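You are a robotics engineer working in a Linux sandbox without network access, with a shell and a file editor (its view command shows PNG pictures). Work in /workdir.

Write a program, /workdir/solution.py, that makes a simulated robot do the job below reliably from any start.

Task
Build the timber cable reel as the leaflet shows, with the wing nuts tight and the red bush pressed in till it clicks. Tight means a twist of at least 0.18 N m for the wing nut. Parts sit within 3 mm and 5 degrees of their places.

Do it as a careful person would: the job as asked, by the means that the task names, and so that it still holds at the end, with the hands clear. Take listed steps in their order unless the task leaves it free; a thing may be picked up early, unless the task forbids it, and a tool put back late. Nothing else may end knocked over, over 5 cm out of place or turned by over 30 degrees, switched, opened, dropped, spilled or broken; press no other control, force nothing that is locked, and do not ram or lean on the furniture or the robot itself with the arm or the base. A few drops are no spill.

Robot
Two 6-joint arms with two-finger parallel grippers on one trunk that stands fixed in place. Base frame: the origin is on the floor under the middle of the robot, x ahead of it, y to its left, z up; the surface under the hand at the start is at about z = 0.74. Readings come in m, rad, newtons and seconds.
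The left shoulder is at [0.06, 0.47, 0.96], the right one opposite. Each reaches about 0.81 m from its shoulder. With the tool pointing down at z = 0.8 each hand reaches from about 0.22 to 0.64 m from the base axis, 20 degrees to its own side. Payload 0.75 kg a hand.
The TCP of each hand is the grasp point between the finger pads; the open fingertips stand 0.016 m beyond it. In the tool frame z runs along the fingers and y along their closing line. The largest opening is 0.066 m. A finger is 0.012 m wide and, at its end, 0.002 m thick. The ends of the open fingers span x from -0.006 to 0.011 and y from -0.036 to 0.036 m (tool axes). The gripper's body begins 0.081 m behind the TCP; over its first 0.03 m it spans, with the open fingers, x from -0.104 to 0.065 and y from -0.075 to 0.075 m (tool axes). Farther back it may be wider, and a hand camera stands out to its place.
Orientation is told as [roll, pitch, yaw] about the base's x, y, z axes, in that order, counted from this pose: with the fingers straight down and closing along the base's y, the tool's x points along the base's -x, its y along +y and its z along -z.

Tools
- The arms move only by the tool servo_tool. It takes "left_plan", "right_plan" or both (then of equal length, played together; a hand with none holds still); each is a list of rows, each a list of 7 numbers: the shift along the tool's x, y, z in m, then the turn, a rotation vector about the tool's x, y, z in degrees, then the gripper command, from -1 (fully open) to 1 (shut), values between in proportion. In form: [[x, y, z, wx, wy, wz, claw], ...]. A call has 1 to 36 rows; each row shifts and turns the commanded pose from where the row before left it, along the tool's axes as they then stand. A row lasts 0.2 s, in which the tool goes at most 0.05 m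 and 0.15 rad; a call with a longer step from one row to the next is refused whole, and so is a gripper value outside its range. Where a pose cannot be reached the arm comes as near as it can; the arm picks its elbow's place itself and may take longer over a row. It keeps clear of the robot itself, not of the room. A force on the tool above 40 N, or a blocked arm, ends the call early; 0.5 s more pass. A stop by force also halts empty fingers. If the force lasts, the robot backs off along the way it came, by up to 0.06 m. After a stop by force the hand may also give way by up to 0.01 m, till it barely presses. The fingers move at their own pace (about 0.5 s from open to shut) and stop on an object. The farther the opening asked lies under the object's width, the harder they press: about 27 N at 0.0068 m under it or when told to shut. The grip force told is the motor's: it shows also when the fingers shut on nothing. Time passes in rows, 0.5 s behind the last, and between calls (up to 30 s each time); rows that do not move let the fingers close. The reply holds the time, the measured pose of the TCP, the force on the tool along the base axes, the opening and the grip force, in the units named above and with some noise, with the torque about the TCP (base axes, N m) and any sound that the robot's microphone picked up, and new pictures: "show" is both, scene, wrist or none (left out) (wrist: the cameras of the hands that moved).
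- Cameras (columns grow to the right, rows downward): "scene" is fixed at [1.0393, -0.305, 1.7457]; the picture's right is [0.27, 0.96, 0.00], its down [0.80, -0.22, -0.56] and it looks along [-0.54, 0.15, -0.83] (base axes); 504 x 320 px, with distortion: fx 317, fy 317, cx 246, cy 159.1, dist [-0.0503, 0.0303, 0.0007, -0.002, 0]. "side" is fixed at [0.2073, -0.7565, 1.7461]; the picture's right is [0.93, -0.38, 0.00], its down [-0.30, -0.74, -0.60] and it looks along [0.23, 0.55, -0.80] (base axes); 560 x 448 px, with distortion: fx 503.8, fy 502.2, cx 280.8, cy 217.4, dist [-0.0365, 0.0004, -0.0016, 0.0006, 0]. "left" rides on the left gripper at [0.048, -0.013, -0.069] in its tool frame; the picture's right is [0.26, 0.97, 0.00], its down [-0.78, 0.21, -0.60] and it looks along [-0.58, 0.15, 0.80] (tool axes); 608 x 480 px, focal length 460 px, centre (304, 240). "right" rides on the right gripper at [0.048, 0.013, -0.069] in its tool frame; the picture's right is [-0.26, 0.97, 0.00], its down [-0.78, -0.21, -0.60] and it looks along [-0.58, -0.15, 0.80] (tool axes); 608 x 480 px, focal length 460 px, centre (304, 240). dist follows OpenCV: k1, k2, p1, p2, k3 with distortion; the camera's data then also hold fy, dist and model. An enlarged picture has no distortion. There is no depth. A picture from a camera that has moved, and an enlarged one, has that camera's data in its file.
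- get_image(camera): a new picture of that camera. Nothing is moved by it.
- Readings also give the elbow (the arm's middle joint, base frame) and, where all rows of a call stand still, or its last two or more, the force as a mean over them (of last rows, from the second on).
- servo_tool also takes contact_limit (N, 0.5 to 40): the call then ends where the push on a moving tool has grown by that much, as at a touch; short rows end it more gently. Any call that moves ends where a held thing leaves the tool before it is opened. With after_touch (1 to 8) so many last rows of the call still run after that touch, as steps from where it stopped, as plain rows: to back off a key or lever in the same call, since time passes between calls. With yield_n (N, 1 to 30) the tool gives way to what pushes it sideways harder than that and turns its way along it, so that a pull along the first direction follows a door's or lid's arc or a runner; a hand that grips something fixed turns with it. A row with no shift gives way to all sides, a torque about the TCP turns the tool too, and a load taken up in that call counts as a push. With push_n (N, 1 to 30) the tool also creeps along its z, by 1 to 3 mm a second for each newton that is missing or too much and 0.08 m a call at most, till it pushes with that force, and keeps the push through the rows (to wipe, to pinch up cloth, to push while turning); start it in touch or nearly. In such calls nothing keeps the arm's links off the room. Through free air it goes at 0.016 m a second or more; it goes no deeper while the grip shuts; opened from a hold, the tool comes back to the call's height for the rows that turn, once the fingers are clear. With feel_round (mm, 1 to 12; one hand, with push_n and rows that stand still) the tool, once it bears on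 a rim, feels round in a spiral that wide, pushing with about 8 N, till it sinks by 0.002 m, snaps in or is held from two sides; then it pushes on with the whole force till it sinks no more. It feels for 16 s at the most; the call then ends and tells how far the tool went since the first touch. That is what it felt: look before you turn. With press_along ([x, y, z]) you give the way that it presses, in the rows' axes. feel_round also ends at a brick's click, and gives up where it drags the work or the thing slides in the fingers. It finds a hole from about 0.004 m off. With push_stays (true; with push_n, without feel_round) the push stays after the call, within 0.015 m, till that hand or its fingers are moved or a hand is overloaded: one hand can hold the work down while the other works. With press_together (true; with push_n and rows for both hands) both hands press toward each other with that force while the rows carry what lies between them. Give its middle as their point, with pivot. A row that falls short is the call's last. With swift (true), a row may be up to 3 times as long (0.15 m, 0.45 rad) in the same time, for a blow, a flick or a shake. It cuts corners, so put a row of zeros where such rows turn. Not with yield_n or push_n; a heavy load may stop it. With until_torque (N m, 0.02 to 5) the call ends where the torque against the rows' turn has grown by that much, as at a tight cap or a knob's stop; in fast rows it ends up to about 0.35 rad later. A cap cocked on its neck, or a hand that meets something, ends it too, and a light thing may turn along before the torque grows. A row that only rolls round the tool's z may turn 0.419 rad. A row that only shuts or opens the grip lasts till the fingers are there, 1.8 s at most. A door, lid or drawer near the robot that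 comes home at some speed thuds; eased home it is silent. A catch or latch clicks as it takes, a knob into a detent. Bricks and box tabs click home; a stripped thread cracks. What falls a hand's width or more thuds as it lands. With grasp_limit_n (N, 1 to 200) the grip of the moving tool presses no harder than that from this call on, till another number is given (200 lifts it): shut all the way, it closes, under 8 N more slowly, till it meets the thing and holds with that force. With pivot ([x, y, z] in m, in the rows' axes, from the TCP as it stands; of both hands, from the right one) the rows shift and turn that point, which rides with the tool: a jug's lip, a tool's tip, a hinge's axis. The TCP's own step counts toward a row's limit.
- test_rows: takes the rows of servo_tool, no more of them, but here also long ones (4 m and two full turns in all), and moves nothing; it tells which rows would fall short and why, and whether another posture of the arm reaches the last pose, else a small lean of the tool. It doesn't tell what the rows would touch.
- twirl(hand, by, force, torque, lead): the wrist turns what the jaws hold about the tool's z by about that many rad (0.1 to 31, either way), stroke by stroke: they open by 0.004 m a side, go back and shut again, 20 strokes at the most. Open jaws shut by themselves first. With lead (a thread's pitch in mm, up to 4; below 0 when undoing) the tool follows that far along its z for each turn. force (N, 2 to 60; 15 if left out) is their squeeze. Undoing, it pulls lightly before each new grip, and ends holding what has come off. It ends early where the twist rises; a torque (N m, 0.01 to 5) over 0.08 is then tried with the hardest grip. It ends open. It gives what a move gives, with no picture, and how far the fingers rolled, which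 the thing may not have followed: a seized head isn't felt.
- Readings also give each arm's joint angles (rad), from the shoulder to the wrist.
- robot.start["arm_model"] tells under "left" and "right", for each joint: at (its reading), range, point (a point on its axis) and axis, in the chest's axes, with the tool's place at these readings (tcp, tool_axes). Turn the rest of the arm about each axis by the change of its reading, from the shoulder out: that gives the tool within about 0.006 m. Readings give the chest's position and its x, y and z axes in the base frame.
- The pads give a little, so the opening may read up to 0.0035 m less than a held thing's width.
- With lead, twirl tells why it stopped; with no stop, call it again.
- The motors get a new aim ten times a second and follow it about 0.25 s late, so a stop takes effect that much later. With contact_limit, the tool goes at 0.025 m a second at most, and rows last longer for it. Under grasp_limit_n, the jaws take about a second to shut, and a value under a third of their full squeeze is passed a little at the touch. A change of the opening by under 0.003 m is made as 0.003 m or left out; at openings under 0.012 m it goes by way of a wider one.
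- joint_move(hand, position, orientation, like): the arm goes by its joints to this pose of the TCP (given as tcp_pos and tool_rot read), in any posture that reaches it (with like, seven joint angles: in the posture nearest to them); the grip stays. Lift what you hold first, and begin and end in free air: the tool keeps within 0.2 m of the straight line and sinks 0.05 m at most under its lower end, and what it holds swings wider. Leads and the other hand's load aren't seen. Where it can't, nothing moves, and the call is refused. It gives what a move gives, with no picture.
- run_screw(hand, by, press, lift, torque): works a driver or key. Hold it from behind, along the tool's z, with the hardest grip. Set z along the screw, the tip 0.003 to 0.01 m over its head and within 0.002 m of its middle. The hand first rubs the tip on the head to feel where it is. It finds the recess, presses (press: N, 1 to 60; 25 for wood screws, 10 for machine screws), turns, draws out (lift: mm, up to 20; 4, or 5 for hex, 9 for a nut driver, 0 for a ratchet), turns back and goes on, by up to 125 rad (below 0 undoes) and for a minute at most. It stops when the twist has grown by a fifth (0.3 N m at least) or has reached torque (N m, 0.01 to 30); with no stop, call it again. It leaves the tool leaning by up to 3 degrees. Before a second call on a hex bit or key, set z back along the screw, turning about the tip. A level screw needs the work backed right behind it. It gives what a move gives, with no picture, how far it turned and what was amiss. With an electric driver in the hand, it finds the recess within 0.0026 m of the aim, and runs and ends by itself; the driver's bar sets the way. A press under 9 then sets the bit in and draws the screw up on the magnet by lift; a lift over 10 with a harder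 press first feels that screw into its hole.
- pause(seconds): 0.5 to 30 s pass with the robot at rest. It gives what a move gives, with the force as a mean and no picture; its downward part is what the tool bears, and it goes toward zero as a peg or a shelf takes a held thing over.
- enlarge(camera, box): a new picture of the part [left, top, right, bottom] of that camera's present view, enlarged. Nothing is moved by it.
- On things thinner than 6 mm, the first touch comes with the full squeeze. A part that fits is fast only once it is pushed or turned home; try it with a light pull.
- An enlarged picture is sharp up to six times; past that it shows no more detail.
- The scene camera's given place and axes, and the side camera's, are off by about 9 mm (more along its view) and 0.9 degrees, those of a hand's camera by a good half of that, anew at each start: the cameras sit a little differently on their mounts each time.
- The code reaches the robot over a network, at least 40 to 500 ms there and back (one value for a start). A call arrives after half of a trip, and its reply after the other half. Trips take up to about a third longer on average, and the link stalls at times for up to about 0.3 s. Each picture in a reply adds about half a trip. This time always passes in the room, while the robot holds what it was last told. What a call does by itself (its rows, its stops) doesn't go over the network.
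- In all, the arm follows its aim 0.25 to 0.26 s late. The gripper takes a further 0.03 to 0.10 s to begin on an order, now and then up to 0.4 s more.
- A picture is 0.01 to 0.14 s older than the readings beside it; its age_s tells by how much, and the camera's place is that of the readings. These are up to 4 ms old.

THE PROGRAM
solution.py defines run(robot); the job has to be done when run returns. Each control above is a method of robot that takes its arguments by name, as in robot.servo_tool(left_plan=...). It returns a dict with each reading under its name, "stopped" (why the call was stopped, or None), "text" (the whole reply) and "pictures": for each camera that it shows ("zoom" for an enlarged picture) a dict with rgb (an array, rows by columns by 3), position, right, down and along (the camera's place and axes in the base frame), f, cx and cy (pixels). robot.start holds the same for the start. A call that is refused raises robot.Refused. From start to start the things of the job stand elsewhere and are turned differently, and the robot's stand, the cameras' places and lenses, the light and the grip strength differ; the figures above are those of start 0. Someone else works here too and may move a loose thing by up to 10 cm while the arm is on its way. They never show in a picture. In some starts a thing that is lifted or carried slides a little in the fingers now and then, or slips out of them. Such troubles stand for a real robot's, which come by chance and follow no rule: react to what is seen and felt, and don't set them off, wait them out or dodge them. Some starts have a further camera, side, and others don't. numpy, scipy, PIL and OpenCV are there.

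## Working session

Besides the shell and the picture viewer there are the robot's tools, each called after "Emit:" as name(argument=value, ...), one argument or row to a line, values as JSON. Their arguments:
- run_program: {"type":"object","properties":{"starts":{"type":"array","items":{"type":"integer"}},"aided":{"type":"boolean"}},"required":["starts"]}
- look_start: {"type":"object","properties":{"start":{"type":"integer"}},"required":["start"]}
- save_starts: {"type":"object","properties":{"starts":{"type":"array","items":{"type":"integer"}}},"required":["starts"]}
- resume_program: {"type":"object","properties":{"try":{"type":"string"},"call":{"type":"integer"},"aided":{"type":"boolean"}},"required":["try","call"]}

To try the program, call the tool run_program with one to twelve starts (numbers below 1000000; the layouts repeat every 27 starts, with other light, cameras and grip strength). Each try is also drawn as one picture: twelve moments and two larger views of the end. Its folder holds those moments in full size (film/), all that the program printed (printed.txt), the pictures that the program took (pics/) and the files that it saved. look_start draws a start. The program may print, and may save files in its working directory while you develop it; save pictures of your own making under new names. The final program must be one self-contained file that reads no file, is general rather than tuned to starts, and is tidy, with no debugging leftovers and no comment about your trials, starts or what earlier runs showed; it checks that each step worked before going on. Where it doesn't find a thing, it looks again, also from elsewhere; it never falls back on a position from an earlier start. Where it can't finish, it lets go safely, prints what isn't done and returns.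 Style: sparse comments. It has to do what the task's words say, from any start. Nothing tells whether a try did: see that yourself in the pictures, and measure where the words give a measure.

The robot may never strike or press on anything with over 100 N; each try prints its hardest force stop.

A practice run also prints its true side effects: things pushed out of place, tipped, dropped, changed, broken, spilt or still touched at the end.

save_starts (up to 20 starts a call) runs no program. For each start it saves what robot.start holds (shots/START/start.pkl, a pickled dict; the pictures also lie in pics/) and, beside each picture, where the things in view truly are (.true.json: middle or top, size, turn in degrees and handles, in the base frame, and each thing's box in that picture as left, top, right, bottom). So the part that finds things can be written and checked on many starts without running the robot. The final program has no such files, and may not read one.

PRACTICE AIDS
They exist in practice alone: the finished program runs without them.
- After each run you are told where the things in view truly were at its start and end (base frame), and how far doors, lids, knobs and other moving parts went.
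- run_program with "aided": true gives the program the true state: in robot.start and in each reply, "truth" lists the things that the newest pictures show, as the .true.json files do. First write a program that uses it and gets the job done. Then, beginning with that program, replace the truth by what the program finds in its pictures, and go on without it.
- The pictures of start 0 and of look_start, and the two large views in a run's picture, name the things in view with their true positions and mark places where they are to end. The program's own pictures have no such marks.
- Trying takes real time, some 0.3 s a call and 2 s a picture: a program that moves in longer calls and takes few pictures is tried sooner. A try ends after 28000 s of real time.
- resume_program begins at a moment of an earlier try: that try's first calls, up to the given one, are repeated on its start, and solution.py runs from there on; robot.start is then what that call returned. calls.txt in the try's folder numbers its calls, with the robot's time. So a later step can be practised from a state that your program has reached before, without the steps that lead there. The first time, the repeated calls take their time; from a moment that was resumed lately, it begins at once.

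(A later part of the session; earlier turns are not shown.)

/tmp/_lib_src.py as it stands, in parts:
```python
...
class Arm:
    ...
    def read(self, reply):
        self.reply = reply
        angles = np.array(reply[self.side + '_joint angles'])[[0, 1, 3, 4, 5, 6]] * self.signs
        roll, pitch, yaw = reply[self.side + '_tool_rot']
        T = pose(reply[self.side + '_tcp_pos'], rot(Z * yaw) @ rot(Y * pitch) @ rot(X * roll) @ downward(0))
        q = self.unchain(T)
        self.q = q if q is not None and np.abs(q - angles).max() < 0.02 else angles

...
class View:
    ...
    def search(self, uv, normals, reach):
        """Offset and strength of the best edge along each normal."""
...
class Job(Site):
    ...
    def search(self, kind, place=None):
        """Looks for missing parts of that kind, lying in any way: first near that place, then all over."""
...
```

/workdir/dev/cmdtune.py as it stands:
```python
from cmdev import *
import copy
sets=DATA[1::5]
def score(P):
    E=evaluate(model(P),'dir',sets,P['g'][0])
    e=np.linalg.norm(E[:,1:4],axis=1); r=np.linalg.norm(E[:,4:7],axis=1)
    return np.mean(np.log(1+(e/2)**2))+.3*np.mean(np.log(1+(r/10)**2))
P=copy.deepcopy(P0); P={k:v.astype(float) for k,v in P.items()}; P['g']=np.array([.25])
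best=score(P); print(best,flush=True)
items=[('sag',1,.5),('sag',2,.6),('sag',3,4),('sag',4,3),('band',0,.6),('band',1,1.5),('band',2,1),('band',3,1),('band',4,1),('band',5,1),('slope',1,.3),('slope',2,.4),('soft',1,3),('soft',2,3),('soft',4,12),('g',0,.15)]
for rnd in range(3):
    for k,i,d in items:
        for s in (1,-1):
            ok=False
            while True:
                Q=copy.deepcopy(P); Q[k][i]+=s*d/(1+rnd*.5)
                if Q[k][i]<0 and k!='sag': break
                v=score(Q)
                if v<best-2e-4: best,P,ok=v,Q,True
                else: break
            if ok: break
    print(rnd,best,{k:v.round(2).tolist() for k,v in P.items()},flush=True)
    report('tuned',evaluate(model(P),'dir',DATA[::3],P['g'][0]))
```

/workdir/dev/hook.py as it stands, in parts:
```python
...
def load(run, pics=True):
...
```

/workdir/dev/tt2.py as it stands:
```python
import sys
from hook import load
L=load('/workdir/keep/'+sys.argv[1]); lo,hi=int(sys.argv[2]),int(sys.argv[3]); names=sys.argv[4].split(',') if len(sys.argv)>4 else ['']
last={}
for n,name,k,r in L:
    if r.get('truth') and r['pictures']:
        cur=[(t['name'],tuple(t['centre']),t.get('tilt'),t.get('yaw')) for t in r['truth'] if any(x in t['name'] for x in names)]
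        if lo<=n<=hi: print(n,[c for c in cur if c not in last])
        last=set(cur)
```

```bash
cd /workdir/dev; cat > miss.py <<'E'
import sys,glob,re
for d in sorted(glob.glob('/workdir/keep/%s_start*'%sys.argv[1])):
    L=open(d+'/dbg.txt').read().split('\n'); p=None
    for i,l in enumerate(L):
        w=l.split()
        if len(w)>2 and w[2]=='pick': p=i
        if len(w)>2 and w[2]=='TROUBLE' and p is not None and sys.argv[2] in L[p] and i-p<9 and any(x in l for x in sys.argv[3].split(',')):
            print('--',d[-2:]); print('\n'.join(re.sub(' +',' ',x)[:130] for x in L[p:i+1]))
            p=None
E
python3 miss.py 028 'wing nut' 'missed,round,badly'
```

```text
-- 83
470 1045 pick right wing nut [339.1 69.9 756. ] tilt 60 q [ 1.3 1.1 0.9 -0.6 1.2 1.5]
471 1051 see wing nut 0.87 139 [-2.5 2.9 3.1 7. -4.6 -1.1]
475 1056 settle 3 [-2.7 -0. -0.1 -7.4 -0.2 3.1] 0.1
480 1062 settle 4 [ 1.4 -1.3 -0.1 -5.7 3.7 -2.1] 0.1
481 1063 grip 0.0 24.5 [-1.4 1.2 0.1 5.7 -3.7 2.1]
481 1063 TROUBLE Trouble('the fingers missed the wing nut')
-- 83
583 1291 pick right wing nut [338.6 72.4 756. ] tilt 60 q [ 1.3 1.1 0.9 -0.6 1.2 1.5]
584 1299 see wing nut 0.35 140 [ 9.7 3.3 5.2 31.2 -589.9 124.4]
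585 1300 see wing nut 0.86 141 [ 21. 1. 2.6 355.3 -45.1 -103.5]
588 1305 settle 2 [ 1.1 -0.5 -1.1 -3.4 -8.9 0.6] 1.1
590 1307 touch 3.0 [-4.4 2.6 6.8 -5.7 -7.3 23.9]
590 1307 TROUBLE Trouble('the fingers do not get round the wing nut')
-- 83
714 1566 pick right wing nut [280.3 -88.9 748. ] tilt 60 q [ 1.1 1. 1. -0.2 1.6 -0.4]
716 1581 see wing nut 0.89 145 [ -4.1 -1.1 1.2 4.2 -314.1 3.9]
720 1586 settle 3 [ 0.9 1. 0.8 2.7 0.7 -4.7] -0.8
722 1588 touch 3.0 [-1.3 2.1 2.4 1.1 -5.5 9. ]
723 1590 grip 32.0 32.8 [-1.3 2.1 2.4 1.1 -5.5 9. ]
723 1590 TROUBLE Trouble('the fingers missed the wing nut')
-- 89
572 1277 pick right wing nut [ 339. -110.9 862. ] tilt 60 q [ 1. 0.9 0.9 -0.2 1.8 -0.5]
573 1285 see wing nut 0.91 141 [ 3.6 3.2 1.2 -1.8 354.6 16.7]
577 1290 settle 3 [ 0.5 -0.2 0.6 8.3 3.8 -3. ] -0.7
579 1292 touch 3.0 [-2. 1.8 1.3 4.4 0. -2.8]
580 1294 grip 0.0 23.2 [-2. 1.8 1.3 4.4 0. -2.8]
580 1294 TROUBLE Trouble('the fingers missed the wing nut')
-- 89
882 2260 pick left wing nut [298.3 -7.8 748. ] tilt 60 q [-0.9 0.7 1.6 -0.8 0.6 1.5]
883 2266 see wing nut 0.91 137 [ -3.1 2. -0.3 -96.6 -333.8 6.8]
885 2269 settle 1 [ 0.9 -0.2 0.4 6.7 1.2 5.3] -0.4
888 2272 touch 7.0 [ 0.2 4. -0.3 11. 8.8 11.3]
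889 2274 grip 31.5 32.9 [ 0.2 4. -0.3 11. 8.8 11.3]
889 2274 TROUBLE Trouble('the fingers missed the wing nut')
-- 89
891 2277 pick left wing nut [295.2 -5.5 748. ] tilt 60 q [-0.9 0.7 1.7 -0.9 0.5 -1.6]
892 2285 see wing nut 0.92 137 [ -3.5 -1.8 0.4 -97. -343.2 -25.3]
894 2288 settle 1 [ 0.4 -1. 1. -1.8 -3.2 13.9] -1.0
897 2292 touch 7.0 [-1.3 2.4 -0.4 2.6 20.4 13.7]
898 2294 grip 31.9 32.9 [-1.3 2.4 -0.4 2.6 20.4 13.7]
899 2295 width 0.0021
899 2295 TROUBLE Trouble('the wing nut sits badly in the fingers')
-- 90
742 1459 pick left wing nut [327.1 -71.9 862. ] tilt 60 q [-1. 0.6 1.3 -0.4 0.7 0.8]
743 1465 see wing nut 0.85 131 [ -1.1 6.6 4.1 -504. -8.2 16.6]
744 1467 settle 0 [-1. 0.4 0.4 8.4 -1.1 -3.3] -0.4
746 1469 settle 1 [ -0.8 -0.2 -0.3 1.6 8.6 -10.4] 0.3
747 1470 grip 32.0 27.9 [ 0.7 0.2 0.3 -1.6 -8.6 10.4]
747 1470 TROUBLE Trouble('the fingers missed the wing nut')
-- 90
974 1897 pick left wing nut [608.1 352.8 748. ] tilt 60 q [-0.4 1.1 0.8 0.5 1.3 -2. ]
976 1908 see wing nut 0.84 141 [ 6. 0.9 -0.8 8.5 0.8 -46.2]
980 1912 settle 3 [ 1.9 5.1 3.4 11.1 -5.5 7. ] -3.3
984 1915 settle 3 [-0.9 -0.7 -0.1 -1.8 1.6 -6.3] 0.0
985 1917 grip 0.0 21.9 [ 0.9 0.7 0. 1.8 -1.6 6.3]
985 1917 TROUBLE Trouble('the fingers missed the wing nut')
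-- 90
1008 1963 pick right wing nut [330.9 -64. 862. ] tilt 60 q [ 0.8 0.3 1.9 0.6 0.6 -1.3]
1010 1977 see wing nut 0.89 133 [ -3.5 -0.4 -1.1 6.1 -347.8 44.7]
1013 1980 settle 2 [ 0.5 -0.2 1.8 2.3 0.9 4.8] -1.8
1016 1983 touch 7.0 [ 0.1 0.3 0. 3.5 6.8 -3.6]
1017 1984 HEARD thud
1017 1984 grip 3.5 0.0 [ 0.1 0.3 0. 3.5 6.8 -3.6]
1017 1984 TROUBLE Trouble('the fingers missed the wing nut')
-- 91
624 1282 pick left wing nut [412.1 2.2 748. ] tilt 90 q [-0.9 1. 0.9 0. 1.2 -2.5]
626 1296 see wing nut 0.84 120 [ 2.3 -1.5 1.3 2.2 -2.2 14.8]
630 1300 settle 3 [ 1. -1.4 0.1 -9.7 -17.4 -0.5] -0.1
635 1306 settle 4 [ 3.4 6. 1. 14.4 12.5 33.5] -1.1
635 1306 TROUBLE Trouble('the fingers do not get round the wing nut')
-- 91
864 1768 pick left wing nut [564.4 289.3 748. ] tilt 75 q [-0.2 1. 0.9 -0.2 1.3 -1. ]
866 1779 see wing nut 0.89 129 [ 1.5 -0.9 1.5 18. 28. 3.5]
870 1784 settle 3 [ 0.4 -0. -0.1 2.4 4. 3.6] 0.1
875 1789 settle 4 [-0.5 7.2 -0.1 1.1 -0.3 6.5] 0.1
875 1789 TROUBLE Trouble('the fingers do not get round the wing nut')
-- 95
737 1735 pick left wing nut [336.8 273.3 756. ] tilt 60 q [-0.3 0.3 2.5 -1.6 0.4 2.4]
738 1740 see wing nut 0.77 137 [ 0.4 1.3 -0.1 -135.5 342.1 -8. ]
740 1743 settle 1 [ 0.5 1.1 0.5 6.8 -3.6 -5.7] -0.5
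743 1746 touch 7.0 [ 0.6 0.4 -0.7 -0.7 7.2 7. ]
744 1748 grip 31.9 33.1 [ 0.6 0.4 -0.7 -0.7 7.2 7. ]
744 1748 TROUBLE Trouble('the fingers missed the wing nut')
-- 95
854 1979 pick left wing nut [337. 274.8 756. ] tilt 60 q [-0.3 0.3 2.5 -1.7 0.5 -0.7]
856 1991 see wing nut 0.61 134 [ 2.1 -2.6 0.3 -71.1 -34.3 -4.5]
860 1996 settle 3 [ 1.7 -0.7 2. 5. -14.3 2.7] -2.0
863 1999 touch 7.0 [ 1.2 1. -1.5 -0.2 9.1 -1.3]
864 2000 grip 31.0 32.9 [ 1.2 1. -1.5 -0.2 9.1 -1.3]
864 2000 TROUBLE Trouble('the fingers missed the wing nut')
-- 95
983 2253 pick left wing nut [665.2 350.2 748. ] tilt 45 q [ 0.1 1.1 1. -0.9 1.1 1.8]
985 2264 see wing nut 0.86 147 [ 5.9 2. -2.8 -15.5 0.1 18.2]
989 2270 settle 3 [-0. 0.2 1.2 2.9 -6.5 10.4] -1.2
992 2273 touch 7.0 [-2. -2.2 -1.6 -7.5 3.9 2.8]
993 2275 grip 0.0 26.0 [-2. -2.2 -1.6 -7.5 3.9 2.8]
993 2275 TROUBLE Trouble('the fingers missed the wing nut')
-- 95
999 2292 pick left wing nut [664.1 334.1 748. ] tilt 60 q [-0.1 0.9 1.3 -0.6 0.6 1. ]
1000 2294 see wing nut 0.82 140 [ -1.2 0.8 2. -370.4 -382.6 -23.4]
1001 2297 settle 0 [-0.8 -0.2 -0.8 -0.5 -0.6 1.2] 0.9
1004 2300 touch 7.0 [ 0.6 0.1 -1.7 -1.5 1.7 2.8]
1005 2302 grip 0.0 25.5 [ 0.6 0.1 -1.7 -1.5 1.7 2.8]
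1005 2302 TROUBLE Trouble('the fingers missed the wing nut')
-- 95
1015 2337 pick left wing nut [666.3 329.2 748. ] tilt 68 q [-0.1 1. 1.1 -0.6 0.8 -1.9]
1016 2344 see wing nut 0.81 126 [ 3.2 -0.7 2. -122.3 -488.2 20.1]
1017 2346 settle 0 [-0.6 0.9 -0.4 1.8 -3.8 2.4] 0.4
1020 2350 touch 7.0 [ -0.5 -0.4 -2.4 -12.9 7.2 13.1]
1021 2351 grip 9.6 32.7 [ -0.5 -0.4 -2.4 -12.9 7.2 13.1]
1021 2351 TROUBLE Trouble('the fingers missed the wing nut')
-- 95
1023 2354 pick left wing nut [670.9 328.8 748. ] tilt 68 q [-0.1 1. 1.1 -0.6 0.8 1.2]
1024 2362 see wing nut 0.87 120 [ -7. -8.8 -2.5 341.3 -60.6 113.1]
1028 2367 settle 3 [-1.1 0.4 0.9 -7.2 6.4 -1.9] -1.0
1031 2370 touch 7.0 [-1.3 -0.4 -1.8 -2.7 6.9 -0.1]
1032 2372 grip 10.5 33.3 [-1.3 -0.4 -1.8 -2.7 6.9 -0.1]
1032 2372 TROUBLE Trouble('the fingers missed the wing nut')
```

```bash
cd /workdir/dev; cat > nps.py <<'E'
import sys,glob,re,numpy as np
np.set_printoptions(precision=1,suppress=True,linewidth=200)
def nums(s): return np.array([float(x) for x in re.findall(r'-?\d+\.\d*',s)])
for d in sorted(glob.glob('/workdir/keep/%s_start*'%sys.argv[1])):
    L=open(d+'/dbg.txt').read().split('\n')
    for i,l in enumerate(L):
        w=l.split()
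        if len(w)>2 and w[2]=='pick' and 'wing' in l:
            tilt=int(re.search(r'tilt (\d+)',l).group(1))
            if tilt==0: continue
            roll=None; out=''; st=[]; g=''; fl=''
            for x in L[i+1:i+14]:
                v=x.split()
                if len(v)<3 or v[2] in('pick','==='): break
                if v[2]=='see' and roll is None or v[2]=='see' and not st: a=nums(x.split('[')[1]); roll=np.hypot(a[3],a[4])/17.45; sh=v[5]
                if v[2]=='settle': st.append(v[3])
                if v[2]=='touch' and not g: fl='touch'+v[3]
                if v[2]=='grip': g='w%s %s'%(v[3],nums(x.split('[')[1]))
                if v[2]=='held': out+=' held%s'%nums(x.split('[')[2])
                if v[2]=='TROUBLE': out+=' !!'+x.split("('")[1][:22]
            print(d[-2:],w[0],w[3][0],'z%d'%nums(l.split('[')[1])[2],'t%d'%tilt,'roll %d'%roll,sh,'s'+''.join(st),fl,g,out)
E
python3 nps.py 028; cat /tmp/cmdtune.txt
```

```text
83 470 r z756 t60 roll 0 0.87 s34  w0.0 [-1.4  1.2  0.1  5.7 -3.7  2.1]  !!the fingers missed the
0.7815223490226632
0 0.7785911225873711 {'sag': [0.0, 2.6, 2.2, 10.0, 4.0, 0.0], 'soft': [0.0, 6.0, 8.0, 30.0, 18.0, 0.0], 'band': [2.0, 4.2, 5.0, 2.3, 3.4, 4.0], 'slope': [0.0, 1.4, 0.8, 0.0, 0.0, 0.0], 'g': [0.25]}Traceback (most recent call last):
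  File "/workdir/dev/nps.py", line 21, in <module>
    print(d[-2:],w[0],w[3][0],'z%d'%nums(l.split('[')[1])[2],'t%d'%tilt,'roll %d'%roll,sh,'s'+''.join(st),fl,g,out)
                                                                        ~~~~~~~~~^~~~~
TypeError: %d format: a real number is required, not NoneType
```

```bash
cd /workdir/dev; pkill -f cmdtune.py; sed -i "s/'roll %d'%roll,sh/'roll %s'%(roll and int(roll)),roll and sh/" nps.py; python3 nps.py 028
```

```text
83 470 r z756 t60 roll 0 0.87 s34  w0.0 [-1.4  1.2  0.1  5.7 -3.7  2.1]  !!the fingers missed the
83 483 r z756 t75 roll None None s    !!the right arm was stop
83 486 l z748 t60 roll 0 0.8 s302  w32.4 [-0.4 -0.2 -0.1  1.  -1.   1.7]  held[ 0.4  0.1  0.2 -1.6 -0.4 -0.2]
83 583 r z756 t60 roll 20 0.86 s2 touch3.0   !!the fingers do not get
83 592 l z748 t60 roll 0 0.88 s32 touch7.0 w32.4 [ 0.2 -0.3 -0.6  2.7 -7.1  2.6]  held[  0.3   0.1  -0.    8.8  -0.2 -14.1]
83 695 l z748 t79 roll 0 0.86 s222  w29.6 [-0.9 -0.1 -1.3  3.9  8.4  4. ]  held[-0.1 -0.  -0.4  2.6 -0.  -2.8]
83 714 r z748 t60 roll 18 0.89 s3 touch3.0 w32.0 [-1.3  2.1  2.4  1.1 -5.5  9. ]  !!the fingers missed the
83 725 r z748 t75 roll 17 0.79 s30 touch3.0 w32.4 [ 0.2  0.2  1.8 -1.2  0.5  4.8]  held[ 0.2 -0.1 -0.2 10.8  0.6 -5.3]
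83 815 r z756 t90 roll 20 0.8 s121  w9.4 [-0.5  0.  -0.2  0.3  3.5 -3.4]  held[ 0.2  0.  -0.1 -0.1  0.3  1. ]
83 831 r z862 t45 roll 20 0.96 s10 touch3.0 w32.4 [  2.3  -1.5   0.9 -11.3 -16.1  -2.2]  held[ 0.2  0.   0.1  0.5 -0.   8.8]
86 572 r z748 t75 roll 6 0.86 s31 touch3.0 w32.5 [ 3.5  1.6  0.9 10.  -8.4 -0.1]  held[  0.3  -0.2  -0.3 -27.4  -0.2   4.5]
86 674 l z756 t45 roll 0 0.78 s30 touch7.0 w32.5 [ 0.   2.9 -0.8 12.3 -3.  -2.2]  held[ 0.  -0.1  0.4 12.6  0.7 23.6]
86 769 l z748 t90 roll 0 0.8 s202  w9.3 [-0.   0.3 -0.4 -2.1  1.6  0.4]  held[ 0.2 -0.   0.6  0.2 -0.4 -0.7]
86 785 r z748 t75 roll 19 0.85 s21 touch3.0 w32.2 [ 0.7 -0.   1.7  2.   0.6  6.9]  held[-0.1 -0.  -0.6 -0.7  0.4 -3.2]
86 887 l z748 t60 roll 0 0.87 s231  w32.5 [-0.3  0.5 -0.5  2.9  3.1  7.5]  held[ 0.   0.   0.5 -3.5 -0.4  7.1]
89 549 l z748 t90 roll 21 0.27 s    !!the wing nut was lost 
89 554 r z748 t120 roll 28 0.88 s21 touch7.0 w32.3 [ 0.4  0.5 -0.5  2.2 -1.2  6.4]  held[ -1.9   0.4  -0.9 -11.4   0.8  72.1]
89 572 r z862 t60 roll 20 0.91 s3 touch3.0 w0.0 [-2.   1.8  1.3  4.4  0.  -2.8]  !!the fingers missed the
89 582 r z862 t75 roll 9 0.12 s    !!the wing nut was lost 
89 651 l z756 t60 roll 0 0.88 s230  w32.5 [-0.1 -0.2 -0.2 -6.7 14.3 -4.7]  held[-0.1 -0.1  0.4  4.1  0.7 -2.1]
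89 754 l z748 t60 roll 0 0.84 s32 touch7.0 w32.5 [-4.   1.4 -2.2 -7.8 19.7 11.6]  held[  0.8   0.    1.1  28.8   0.1 -33.8]
89 866 l z748 t90 roll 0 0.89 s201  w9.1 [ 0.5  0.2  0.1 -3.9 -2.7  5.6]  held[   3.2    0.2    1.3   -2.3 -296.     0.4]
89 882 l z748 t60 roll 19 0.91 s1 touch7.0 w31.5 [ 0.2  4.  -0.3 11.   8.8 11.3]  !!the fingers missed the
89 891 l z748 t60 roll 20 0.92 s1 touch7.0 w31.9 [-1.3  2.4 -0.4  2.6 20.4 13.7]  !!the wing nut sits badl !!the wing nut was lost 
89 954 r z748 t75 roll 20 0.81 s    !!the right hand cannot 
89 955 r z748 t75 roll 20 0.89 s    !!the right hand cannot 
89 956 r z748 t90 roll 20 0.9 s11 touch7.0 w32.1 [ 2.   0.9  0.6  3.5  6.3 -8.4]  held[  0.9  -0.1   0.9 -31.4  -0.1   0.8]
89 973 r z862 t45 roll 19 0.88 s110  w32.1 [-0.1 -0.5  1.  -8.3 -1.6 -7.5]  held[  2.2  -0.2   2.1  69.7  -0.4 -94.8]
90 567 l z748 t105 roll 0 0.93 s211  w32.8 [ 0.7 -0.6 -0.3  9.9 -1.8  1. ]  held[ -0.   -0.   -0.1  -7.9  -0.6 -13. ]
90 584 r z862 t60 roll 20 0.9 s30 touch7.0 w32.4 [-0.8  0.3 -0.7  0.8  5.7 -1.6]  held[-1.   0.3 -0.2 -3.6 -0.4 65.9]
90 723 l z748 t90 roll 20 0.79 s312  w9.4 [-0.3 -0.1 -0.2 -2.  -5.7 -1.1]  held[ 0.2  0.1  0.1 -0.2 -0.3  1. ]
90 742 l z862 t60 roll 28 0.85 s01  w32.0 [ 0.7  0.2  0.3 -1.6 -8.6 10.4]  !!the fingers missed the
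90 749 l z862 t45 roll 28 0.9 s020  w32.4 [ 0.1 -0.2  0.9  7.1  0.7 -3.7]  held[  1.   -0.1   2.2  -2.    1.3 -20.2]
90 858 l z748 t105 roll 1 0.92 s212  w32.8 [ 0.3  0.1 -0.9 -1.3 -2.   2.5]  held[  0.8   0.    0.9 -13.7   0.4  -0.1]
90 876 r z862 t60 roll 20 0.93 s20 touch7.0 w32.4 [ 0.8  0.8 -0.6  6.2  5.3  5.9]  held[ 1.  -0.2  0.6 30.5  0.8 80.4]
90 974 l z748 t60 roll 0 0.84 s33  w0.0 [ 0.9  0.7  0.   1.8 -1.6  6.3]  !!the fingers missed the
90 987 l z748 t60 roll 30 0.15 s    !!the wing nut was lost 
90 991 l z748 t105 roll 20 0.91 s12 touch7.0 w32.4 [ 2.7  0.6 -0.8 -3.9 -2.5  5.7]  held[ -0.4  -0.2   0.1   7.4   0.7 -43.9]
90 1008 r z862 t60 roll 19 0.89 s2 touch7.0 w3.5 [ 0.1  0.3  0.   3.5  6.8 -3.6]  !!the fingers missed the
90 1019 r z862 t75 roll 34 0.25 s    !!the wing nut was lost  !!a wing nut cannot be f
90 1724 l z748 t112 roll 28 0.55 s3 touch7.0 w29.6 [ 0.1 -1.1 -0.4 -7.2 -4.1 -0.5]  !!the wing nut was lost 
90 1739 l z740 t30 roll 0 0.94 s200  w32.4 [ 0.3 -0.8  1.  -3.7 -0.3  0.1]  held[ -0.4  -0.   -0.3  37.1  -0.2 -58.1]
91 50 r z748 t112 roll 0 0.92 s202  w29.5 [ 0.1 -1.1  0.2  3.5  2.6 -3.6]  held[-0.3  0.1 -0.2  5.6  0.4 -1.2]
91 538 r z748 t60 roll 20 0.85 s20 touch3.0 w32.3 [ 0.4 -1.7  1.6  2.1  2.4  3.6]  held[ -0.3  -0.1  -0.4 -55.9   0.3  55.1]
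91 624 l z748 t90 roll 0 0.84 s34    !!the fingers do not get
91 637 l z756 t60 roll 1 0.75 s10 touch7.0 w32.5 [-3.   0.9 -0.9  1.1 17.  10.6]  held[  0.7   0.1   0.6  33.4   0.4 -42.4]
91 747 l z748 t90 roll 0 0.84 s30 touch11.0 w32.5 [-1.4 -1.2 -4.3  0.5 10.4 -7.9]  held[-0.4 -0.  -0.5 31.  -0.1 -2.6]
91 765 r z748 t75 roll 20 0.77 s31 touch7.0 w32.3 [ 0.   0.4 -0.   8.9  1.2  6.2]  held[  0.7  -0.    0.8  60.    0.3 -24.2]
91 864 l z748 t75 roll 1 0.89 s34    !!the fingers do not get
91 877 l z748 t75 roll 20 0.92 s    !!the left hand cannot g
91 878 l z748 t90 roll 20 0.92 s11 touch7.0 w32.5 [ 0.  -2.1  0.3  3.4  5.2  0.5]  held[ 0.1  0.1 -0.3 -9.5  0.8  2.3]
91 894 r z748 t75 roll 20 0.74 s12 touch7.0 w32.3 [-1.2 -2.5 -0.  -9.  -1.8 -0.3]  held[  0.4  -0.1   0.5  47.4   0.6 -24.4]
93 57 r z748 t90 roll 0 0.86 s202  w32.4 [ 0.2  0.7 -0.5  2.6 -2.6 -3.5]  held[-0.5  0.1  3.5  7.   0.1 -0.1]
95 579 l z748 t90 roll 1 0.84 s342  w9.6 [-1.   0.2  0.3  5.2 13.4  6. ]  held[   1.1    0.1    0.9   -0.8 -145.9   -1.1]
95 600 r z862 t45 roll 20 0.92 s10 touch7.0 w32.2 [-1.1  0.4  0.  -6.7 22.9 -1.4]  held[0.3 0.1 1.  2.9 0.9 4. ]
95 692 l z756 t60 roll 1 0.75 s1 touch7.0 w32.5 [-0.7  0.2 -1.9  0.5  2.4 -1.1]  !!the wing nut was lost 
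95 737 l z756 t60 roll 21 0.77 s1 touch7.0 w31.9 [ 0.6  0.4 -0.7 -0.7  7.2  7. ]  !!the fingers missed the
95 746 l z748 t90 roll 0 0.82 s201  w9.3 [-0.3 -0.1 -1.4 -3.4 -1.5 -2.6]  held[-0.8 -0.3  0.1  0.   0.4  0.2]
95 760 r z862 t60 roll 20 0.92 s10 touch3.0 w32.2 [-0.5 -0.3  0.7 -2.1  2.3 -4.4]  held[  0.2  -0.    0.    1.   -0.1 -11.9]
95 854 l z756 t60 roll 4 0.61 s3 touch7.0 w31.0 [ 1.2  1.  -1.5 -0.2  9.1 -1.3]  !!the fingers missed the
95 866 l z756 t90 roll 20 0.79 s1 touch7.0 w32.2 [-0.6 -0.1 -1.2  8.8 11.6  6. ]  !!the wing nut was lost 
95 983 l z748 t45 roll 0 0.86 s3 touch7.0 w0.0 [-2.  -2.2 -1.6 -7.5  3.9  2.8]  !!the fingers missed the
95 995 l z748 t60 roll 32 0.47 s    !!the wing nut was lost 
95 999 l z748 t60 roll 30 0.82 s0 touch7.0 w0.0 [ 0.6  0.1 -1.7 -1.5  1.7  2.8]  !!the fingers missed the
95 1007 l z748 t60 roll 7 0.39 s    !!the wing nut was lost 
95 1011 l z748 t60 roll 31 0.82 s    !!the left hand cannot g
95 1012 l z748 t60 roll 30 0.83 s    !!the left hand cannot g
95 1013 l z748 t60 roll 30 0.77 s    !!the left hand cannot g
95 1014 l z748 t60 roll 31 0.79 s    !!the left hand cannot g
95 1015 l z748 t68 roll 28 0.81 s0 touch7.0 w9.6 [ -0.5  -0.4  -2.4 -12.9   7.2  13.1]  !!the fingers missed the
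95 1023 l z748 t68 roll 19 0.87 s3 touch7.0 w10.5 [-1.3 -0.4 -1.8 -2.7  6.9 -0.1]  !!the fingers missed the
95 1034 l z748 t60 roll 20 0.82 s00 touch7.0 w32.2 [ 2.  -0.2 -1.4  7.6  1.7  2.3]  held[-0.1 -0.2  0.5  4.6 -0.1  9.1]
```

```bash
cd /workdir/dev; python3 miss.py 028 'washer' 'missed,round,badly,lost'; grep -h -A4 "pick.*washer" ../keep/028*/dbg.txt | grep grip | awk '{printf "%s ", $4}'
```

```text
-- 83
397 918 pick right washer [275.4 118.8 756. ] tilt 15 q [ 1.2 1.1 0.8 -0. 1.1 0.1]
398 924 see washer 0.96 80 [-0.6 0.3 2.3 2.7 0.4 -0. ]
401 928 settle 2 [ 0.4 0.7 -1. 7. -3.1 -0.1] 1.0
402 929 settle 0 [-0.4 0.7 -0.1 3.8 1.8 -3.5] 0.1
403 930 grip 21.1 32.2 [ 0.3 -0.6 0.1 -3.8 -1.8 3.5]
403 930 TROUBLE Trouble('the fingers missed the washer')
-- 86
432 1044 pick right washer [327.3 104.7 756. ] tilt 15 q [1.1 1.1 0.7 0. 1.1 0. ]
433 1049 see washer 0.95 81 [-0.3 -0.9 0.7 0.3 1.3 0. ]
435 1052 settle 1 [-0.3 -0.5 1.9 4.1 -4. 3.7] -1.9
440 1058 settle 4 [-1.7 -0.2 -0.1 10.5 4.8 1.7] 0.0
441 1060 grip 21.1 33.1 [ 1.7 0.3 0. -10.5 -4.8 -1.7]
441 1060 TROUBLE Trouble('the fingers missed the washer')
-- 86
462 1105 pick right washer [378.7 -25.6 740. ] tilt 0 q [ 0.9 1. 1. 0. 1.1 -0.2]
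464 1118 see washer 0.96 78 [ 0.3 -0.9 -0.3 1. 1.1 0. ]
468 1123 settle 3 [-0.1 5.1 4.1 13.7 -8.6 5.4] -4.1
470 1126 touch 3.0 [-0.9 1.2 1.1 2.3 -2.1 3.3]
471 1127 grip 21.1 33.1 [-0.9 1.2 1.1 2.3 -2.1 3.3]
471 1127 TROUBLE Trouble('the fingers missed the washer')
-- 86
543 1259 pick right washer [376.7 -24.5 740. ] tilt 0 q [0.9 1. 1. 0. 1.1 0.1]
545 1271 see washer 0.9 79 [ 0.8 -1. -0.7 0.8 0.5 -0. ]
549 1277 settle 3 [ 0.7 1.1 1. -0.5 -6.6 -1.5] -1.1
551 1279 touch 3.0 [0.7 1.7 1.3 2.5 1.1 1.8]
552 1281 grip 21.1 33.2 [0.7 1.7 1.3 2.5 1.1 1.8]
552 1281 TROUBLE Trouble('the fingers missed the washer')
-- 90
444 906 pick right washer [320.2 155.8 756. ] tilt 30 q [ 1.2 1.1 0.8 -0.1 0.7 0.2]
445 910 see washer 0.98 81 [ 0.9 -0.3 -3.9 -3.6 0.6 0. ]
448 914 settle 2 [-0.5 0.1 -2.3 -4.7 -7.6 -5.2] 2.3
451 916 settle 2 [ 0.8 -0. -0.2 1.4 -10.8 -11.8] 0.2
452 918 grip 21.1 27.6 [-0.7 0. 0.2 -1.4 10.8 11.8]
452 918 TROUBLE Trouble('the fingers missed the washer')
-- 95
455 1009 pick left washer [277.9 303.6 756. ] tilt 0 q [-0.6 0.3 2.4 -0. 0.5 -0.1]
457 1020 see washer 0.83 79 [ 3. -1.9 -1.9 -0.5 2.5 0. ]
460 1024 settle 2 [-0.6 -0.4 0.2 1.5 1.9 1.1] -0.2
461 1025 settle 0 [ 0.4 -0.5 0.1 -3.2 -3.5 -7.3] -0.1
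462 1027 grip 21.4 32.8 [-0.3 0.5 -0.1 3.2 3.5 7.3]
463 1028 set left [280. -20. 854.] q [-1.1 0.7 1. -0. 1.4 -0.6]
464 1031 width 0.0
464 1031 TROUBLE Lost('the washer was lost from sight')
-- 95
500 1098 pick left washer [279.4 362.7 756. ] tilt 15 q [-0.4 0.3 2.3 -0. 0.8 0. ]
502 1108 see washer 0.81 74 [ 2.4 -0.3 -2.3 0.1 1.6 0. ]
505 1112 settle 2 [ 0.3 -1.2 0.5 -5.2 -5.2 1.5] -0.5
506 1114 settle 0 [ 0.8 -0.4 0.6 -3.4 -8.2 -5.5] -0.6
507 1115 grip 21.1 33.3 [-0.8 0.4 -0.6 3.4 8.2 5.5]
507 1115 TROUBLE Trouble('the fingers missed the washer')
22.2 22.2 21.1 22.6 21.5 22.6 22.6 22.0 21.1 22.0 21.1 22.6 22.6 22.6 21.7 21.1 22.6 21.9 21.3 21.5 22.4 22.0 22.8 22.0 22.6 21.8 21.5 21.1 21.8 21.5 22.6 21.5 21.8 22.6 21.7 22.7 21.3 22.7 21.5 22.0 22.0 22.0 22.6 21.4 22.9 21.4 21.1 22.9 21.4 22.6 21.4 
```

```bash
cd /workdir/dev; awk '$1>=895 && $1<=1115' ../keep/028_start89/dbg.txt | grep -v "settle\|shut\|turned\|reel " | cut -c1-190 | head -70; cat ../keep/028_start89/printed.txt | tail; python3 tt2.py 028_start89 880 1120 nut | grep -v "\[\]"
```

```text
897 2292   touch 7.0 [-1.3  2.4 -0.4  2.6 20.4 13.7]
898 2294   grip 31.9 32.9 [-1.3  2.4 -0.4  2.6 20.4 13.7]
899 2295   width 0.0021
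899 2295 TROUBLE Trouble('the wing nut sits badly in the fingers')
899 2295 set left [434.9 359.2 748. ] q [-0.4  0.9  1.3  0.2  1.4 -0. ]
900 2301   width 0.0
900 2301 TROUBLE Lost('the wing nut was lost from sight')
911 2375   closer wing nut 0.33 [289.5   0.5 748. ] [740.] [(0.55, array([289. ,   1.1, 748. ]))]
911 2375   found wing nut 0.55 [289.    1.1 748. ] 1 True
954 2686 === step 16 cpu 471 pics 271
954 2686 fetch wing nut inf
954 2686 shift wing nut [('right', 2.07), ('right', 2.74), ('left', 3.47), ('left', 3.75)]
954 2686 pick right wing nut [291.3  -9.1 748. ] tilt 75 q [ 1.2  1.1  0.8 -0.1  1.5 -0.6]
955 2697   see wing nut 0.81 116 [  0.1  -1.6   1.7 -69.7 348.9   4.8]
955 2697 TROUBLE Trouble('the right hand cannot go straight there')
955 2697 === step 16 cpu 473 pics 272
955 2697 fetch wing nut inf
955 2697 shift wing nut [('right', 2.66), ('right', 2.74), ('left', 3.47), ('left', 3.75)]
955 2697 pick right wing nut [291.5 -10.6 748. ] tilt 75 q [ 1.2  1.   0.9 -0.1  1.4  2.5]
956 2706   see wing nut 0.89 138 [ -0.4   1.3   1.1 -88.1 345.3   0.3]
956 2706 TROUBLE Trouble('the right hand cannot go straight there')
956 2706 === step 16 cpu 475 pics 273
956 2706 fetch wing nut inf
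956 2706 shift wing nut [('right', 2.83), ('right', 2.74), ('left', 3.66), ('left', 4.75)]
956 2706 pick right wing nut [291.1  -9.8 748. ] tilt 90 q [ 1.1  0.9  1.2  0.   1.1 -0.7]
958 2716   see wing nut 0.9 132 [  0.7  -1.3   1.9 -75.9 348.6   1.9]
963 2723   touch 7.0 [ 2.   0.9  0.6  3.5  6.3 -8.4]
964 2724   grip 32.1 32.9 [ 2.   0.9  0.6  3.5  6.3 -8.4]
965 2726 set right [ 306.  -164.5  862. ] q [ 1.   0.3  1.9 -0.1  0.9 -0.5]
966 2729   held [0.63, 0.84] 107 [  0.9  -0.1   0.9 -31.4  -0.1   0.8]
971 2735   touch 7.0 [-0.4  1.8 -2.2 -2.8 -1.6 10.4]
973 2738 === step 16 cpu 477 pics 275
973 2738 fetch wing nut inf
973 2738 shift wing nut [('right', 1.51), ('right', 3.76), ('left', 2.58), ('left', 5.19)]
973 2738 pick right wing nut [ 305.9 -162.7  862. ] tilt 45 q [ 1.1  0.8  1.2 -0.3  1.9 -0.5]
974 2743   see wing nut 0.88 139 [  -4.8   -0.7    1.3  -18.  -343.5 -121.9]
979 2749   grip 32.1 33.1 [-0.1 -0.5  1.  -8.3 -1.6 -7.5]
980 2751 set right [ 306. -154.  854.] q [ 0.5  0.3  2.1  1.   1.  -2.1]
981 2756   held [0.61, 0.86] 107 [  2.2  -0.2   2.1  69.7  -0.4 -94.8]
985 2762   touch 7.0 [ 0.5 -0.7 -0.6  4.7 19.7 -4.8]
987 2765 === step 16 cpu 479 pics 277
987 2765 fetch wing nut 0.23
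987 2765 pick right wing nut [ 306.2 -154.6  854. ] tilt 0 q [0.9 0.3 1.8 0.  1.  0.6]
988 2770   see wing nut 0.8 138 [ -0.1  -0.2  -0.8  -2.2  -0.1 -17.9]
991 2774   grip 14.8 32.8 [ 0.4 -0.5  0.3 -4.1 -0.1  2.6]
993 2782   held [0.88, 0.9] 107 [-0.1 -0.  -0.5 -0.3  0.2 -7.2]
997 2787   dip 0.0 1.7
997 2787   on rod -0.8199708481402279 [ 2.4 -0.  16.9]
998 2792     started p [ 363.6 -156.8  880.6] q6 2.557 w 14.8 F [2.2, 1.0, 10.6] Tz 0.06 None  sl [ 4.2 14.4 -2.7  0.8 -4.2 18.3] 
999 2793     pulled p [ 363.4 -156.9  880.7] q6 2.560 w 14.8 F [10.9, 9.8, -9.9] Tz -0.04 None  sl [  2.2 -28.9  -6.3   1.3  -0.1  -1.3] 
1002 2798 === step 16 cpu 479 pics 279
1004 2808   see wing nut 0.88 150 [ 0.6 -0.8  0.8  2.1 -0.8 13.6]
1010 2822   see wing nut 0.9 143 [-1.7 -1.7  0.5  3.7  2.1  2.5]
1015 2834   see wing nut 0.91 144 [-0.3 -0.6  0.6  3.7  0.9 -2.3]
1019 2844   see wing nut 0.86 143 [-0.6 -0.4  0.3  3.   2.7 -0.1]
1025 2857   see wing nut 0.87 144 [-0.8 -1.   0.3  2.   3.7  0.8]
1030 2867   see wing nut 0.86 143 [ 0.3 -0.3  0.5  3.3  2.  -2.9]
1036 2880   see wing nut 0.91 144 [-0.4 -0.3  0.5  2.6  1.4 -3.6]
1040 2890   see wing nut 0.88 143 [-1.6 -0.8  0.7  2.8  2.1 -0.8]
1045 2902   see wing nut 0.83 144 [-0.3 -0.6  0.6  1.8  1.7 -3.8]
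1049 2912   see wing nut 0.88 143 [ -1.2  -0.5   0.7   4.5   1.4 -12. ]
1057 2922   tighten 0.06 [ 3. 19. 26. 27. 28. 28.] 0.27666666666666667
1060 2926   see wing nut 0.69 134 [-0.2 -0.5  0.2  1.2  0.3 12.3]
1060 2926   sits wing nut [-0.2 -0.5  0.   1.2  0.3 12.3]
1060 2926 === step 17 cpu 481 pics 290
1111 3192   closer wing nut 0.3 [374.8 230.6 862. ] [748. 754.] []
1114 3206 TROUBLE Trouble('a wing nut cannot be found')
1114 3206 === step 17 cpu 623 pics 339
Not done: 1 x wing nut, 1 x bush (a wing nut cannot be found).
built 17 calls 2378 pics 1460 cpu 4240 clock 10192.9
981 [('wing nut', (0.427, -0.25, 0.868), 0, -98.0)]
1004 [('wing nut', (0.426, -0.251, 0.868), 0, -97.0)]
1010 [('wing nut', (0.426, -0.252, 0.868), 0, -97.0)]
1019 [('wing nut', (0.426, -0.252, 0.868), 0, -96.0)]
1025 [('wing nut', (0.425, -0.253, 0.868), 0, -96.0)]
1045 [('wing nut', (0.425, -0.254, 0.868), 0, -96.0)]
1049 [('wing nut', (0.424, -0.254, 0.868), 0, -95.0)]
1060 [('wing nut', (0.424, -0.253, 0.868), 0, -95.0)]
```

```bash
cd /workdir/dev; awk '$1>=1005 && $1<=1090' ../keep/028_start90/dbg.txt | cut -c1-190 | head -30;  awk '$1>=1700 && $1<=1740' ../keep/028_start90/dbg.txt | cut -c1-190 | head -30; python3 tt2.py 028_start90 1000 1740 nut | grep -v "\[\]" | head -20
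```

```text
1006 1960   touch 7.0 [ 0.9 -2.4 -0.3 -6.4 -2.8 -1.2]
1008 1963 === step 17 cpu 113 pics 191
1008 1963 fetch wing nut inf
1008 1963 shift wing nut [('right', 1.59), ('right', 3.78), ('left', 4.77)]
1008 1963 pick right wing nut [330.9 -64.  862. ] tilt 60 q [ 0.8  0.3  1.9  0.6  0.6 -1.3]
1010 1977   see wing nut 0.89 133 [  -3.5   -0.4   -1.1    6.1 -347.8   44.7]
1013 1980   settle 2 [ 0.5 -0.2  1.8  2.3  0.9  4.8] -1.8
1016 1983   touch 7.0 [ 0.1  0.3  0.   3.5  6.8 -3.6]
1017 1984   HEARD  thud
1017 1984   grip 3.5 0.0 [ 0.1  0.3  0.   3.5  6.8 -3.6]
1017 1984 TROUBLE Trouble('the fingers missed the wing nut')
1019 1987 === step 17 cpu 116 pics 192
1019 1987 fetch wing nut inf
1019 1987 shift wing nut [('right', 1.99), ('right', 3.77), ('left', 4.76)]
1019 1987 pick right wing nut [327.3 -65.1 862. ] tilt 75 q [ 0.9  0.4  1.7  0.2  0.9 -0.9]
1020 1992   see wing nut 0.08 110 [  -9.8    9.7   -4.7    3.9 -350.   110.1]
1021 1993   see wing nut 0.25 109 [  0.4  15.8   4.5 603.7  30.7 234.6]
1021 1993 TROUBLE Lost('the wing nut was lost from sight')
1024 2011   closer wing nut 0.32 [394.6 165.  862. ] [740. 748.] []
1032 2058   closer wing nut 0.31 [350.4 -27.5 764. ] [740.] []
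1062 2242   closer wing nut 0.39 [359.4 -24.6 764. ] [740.] [(0.35, array([358.8, -34.1, 748. ]))]
1062 2242   found wing nut 0.35 [358.8 -34.1 748. ] 1 True
1078 2358   closer wing nut 0.32 [592.2 164.7 764. ] [746. 760.] []
1088 2415 TROUBLE Trouble('a wing nut cannot be found')
1088 2415 === step 17 cpu 295 pics 248
1724 5591   closer wing nut 0.42 [358.7 -24.8 764. ] [740.] [(0.37, array([358.9, -34.6, 748. ]))]
1724 5591   found wing nut 0.37 [358.9 -34.6 748. ] 1 True
1724 5591 === step 17 cpu 1858 pics 795
1724 5591 fetch wing nut inf
1724 5591 shift wing nut [('left', 8.19)]
1724 5591 pick left wing nut [350.3 -28.6 748. ] tilt 112 q [-1.   0.8  1.5 -0.5  0.4  0.7]
1726 5604   see wing nut 0.55 126 [   1.    -0.4    0.  -469.1  162.1 -115.3]
1730 5608   settle 3 [-0.2 -0.2  1.2 -5.6 -4.7  5.4] -1.2
1733 5611   touch 7.0 [ 0.1 -1.1 -0.4 -7.2 -4.1 -0.5]
1734 5612   grip 29.6 27.7 [ 0.1 -1.1 -0.4 -7.2 -4.1 -0.5]
1735 5614 set left [294.9 -84.7 862. ] q [-1.2  0.7  1.1  0.1  0.9  0. ]
1736 5616   width 0.0
1736 5616 TROUBLE Lost('the wing nut was lost from sight')
1739 5635   closer wing nut 0.41 [349.5 -34.2 757.5] [740. 854.] [(0.54, array([350.2, -31.9, 750.5]))]
1739 5635   found wing nut 0.54 [350.2 -31.9 750.5] 0 True
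1739 5635 === step 17 cpu 1864 pics 799
1739 5635 fetch wing nut inf
1739 5635 shift wing nut [('left', 4.44)]
1739 5635 pick left wing nut [350.2 -31.9 740. ] tilt 30 q [-0.9  0.8  1.4 -0.6  0.6  1.2]
1020 [('wing nut', (0.349, -0.114, 0.868), 0, 145.0)]
1736 [('wing nut', (0.349, -0.115, 0.868), 0, 145.0)]
```

```bash
cd /workdir/dev; awk '$1>=572 && $1<=652' ../keep/028_start89/dbg.txt | cut -c1-190 | head -30; ls ../keep/028_start89/film; python3 -c "
import cv2
a=cv2.imread('/workdir/keep/028_start89/film.png'); print(a.shape); cv2.imwrite('/workdir/v/a.png',a[a.shape[0]//2:])"
```

```text
572 1277 === step 14 cpu 74 pics 126
572 1277 fetch wing nut inf
572 1277 shift wing nut [('right', 1.65), ('right', 3.74), ('left', 2.47), ('left', 5.2)]
572 1277 pick right wing nut [ 339.  -110.9  862. ] tilt 60 q [ 1.   0.9  0.9 -0.2  1.8 -0.5]
573 1285   see wing nut 0.91 141 [  3.6   3.2   1.2  -1.8 354.6  16.7]
577 1290   settle 3 [ 0.5 -0.2  0.6  8.3  3.8 -3. ] -0.7
579 1292   touch 3.0 [-2.   1.8  1.3  4.4  0.  -2.8]
580 1294   grip 0.0 23.2 [-2.   1.8  1.3  4.4  0.  -2.8]
580 1294 TROUBLE Trouble('the fingers missed the wing nut')
582 1297 === step 14 cpu 77 pics 127
582 1297 fetch wing nut inf
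582 1297 shift wing nut [('right', 2.06), ('right', 3.74), ('left', 2.5), ('left', 5.12)]
582 1297 pick right wing nut [ 342.8 -107.8  862. ] tilt 75 q [ 1.   0.7  1.2 -0.1  1.5 -0.6]
583 1301   see wing nut 0.04 92 [   2.6    3.    -4.6   20.9  355.7 -118. ]
584 1302   see wing nut 0.12 91 [ -23.    20.3    5.5  -14.1 -169.  -267.3]
584 1302 TROUBLE Lost('the wing nut was lost from sight')
646 1728   closer wing nut 0.31 [607.2  96.2 748. ] [746. 760.] []
647 1732   closer wing nut 0.31 [595.  113.5 764. ] [746. 760.] []
651 1759 === step 14 cpu 278 pics 181
651 1759 fetch wing nut inf
651 1759 shift wing nut [('right', 6.63), ('left', 3.63), ('left', 4.97)]
651 1759 pick left wing nut [396.4 144.9 756. ] tilt 60 q [-1.   0.6  1.9  0.8  0.6 -1.8]
652 1774   see wing nut 0.88 140 [-2.6  0.  -0.4 -0.7 -4.7 10.8]
00_0s.png
01_116s.png
02_519s.png
03_990s.png
04_1510s.png
05_2301s.png
06_3497s.png
07_4299s.png
08_5296s.png
09_6514s.png
10_8885s.png
11_10193s.png
(1000, 1280, 3)
```

View /workdir/v/a.png

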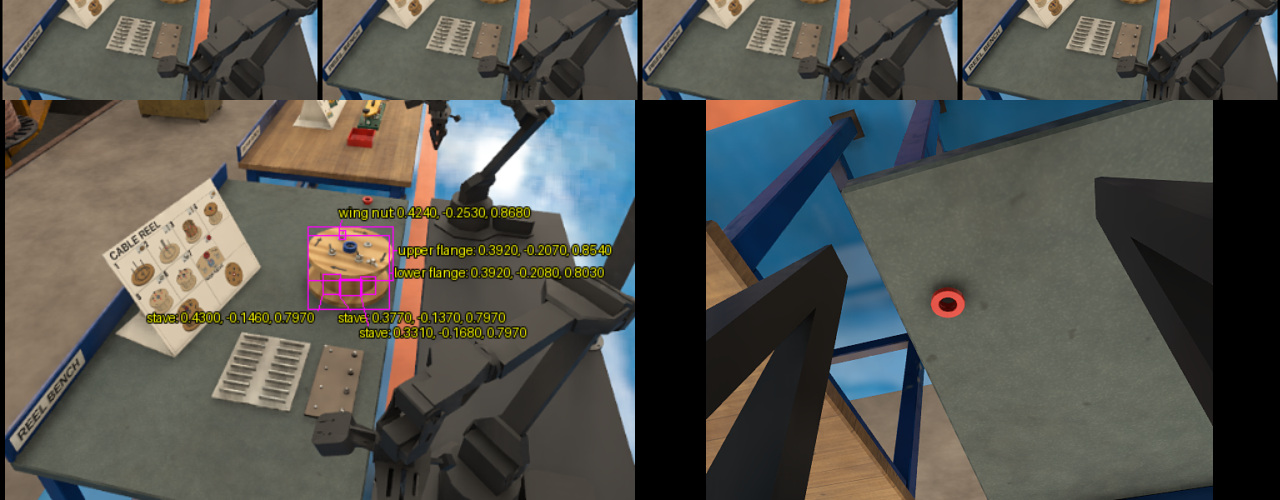

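```bash
cd /workdir/dev; cat > vp.py <<'E'
import sys,cv2,numpy as np
from hook import load
ims=[]
for a in sys.argv[1:]:
    s,ns=a.split(':'); L=load('/workdir/keep/'+s)
    for n in map(int,ns.split(',')):
        for m,name,k,r in L:
            if m>=n and any('file' in p for p in r['pictures'].values()):
                p=[p for p in r['pictures'].values() if 'file' in p][0]; i=cv2.resize(cv2.imread(p['file']),(608,480)); cv2.putText(i,'%s %d'%(s[-3:],m),(5,20),0,.7,(0,255,255),2); ims.append(i); break
c=2 if len(ims)<=4 else 3
while len(ims)%c: ims.append(ims[0]*0)
cv2.imwrite('/workdir/v/a.png',np.vstack([np.hstack(ims[i:i+c]) for i in range(0,len(ims),c)]))
E
python3 vp.py 028_start89:573,583,585,587 028_start90:1010,1062
```

```text
(no output)
```

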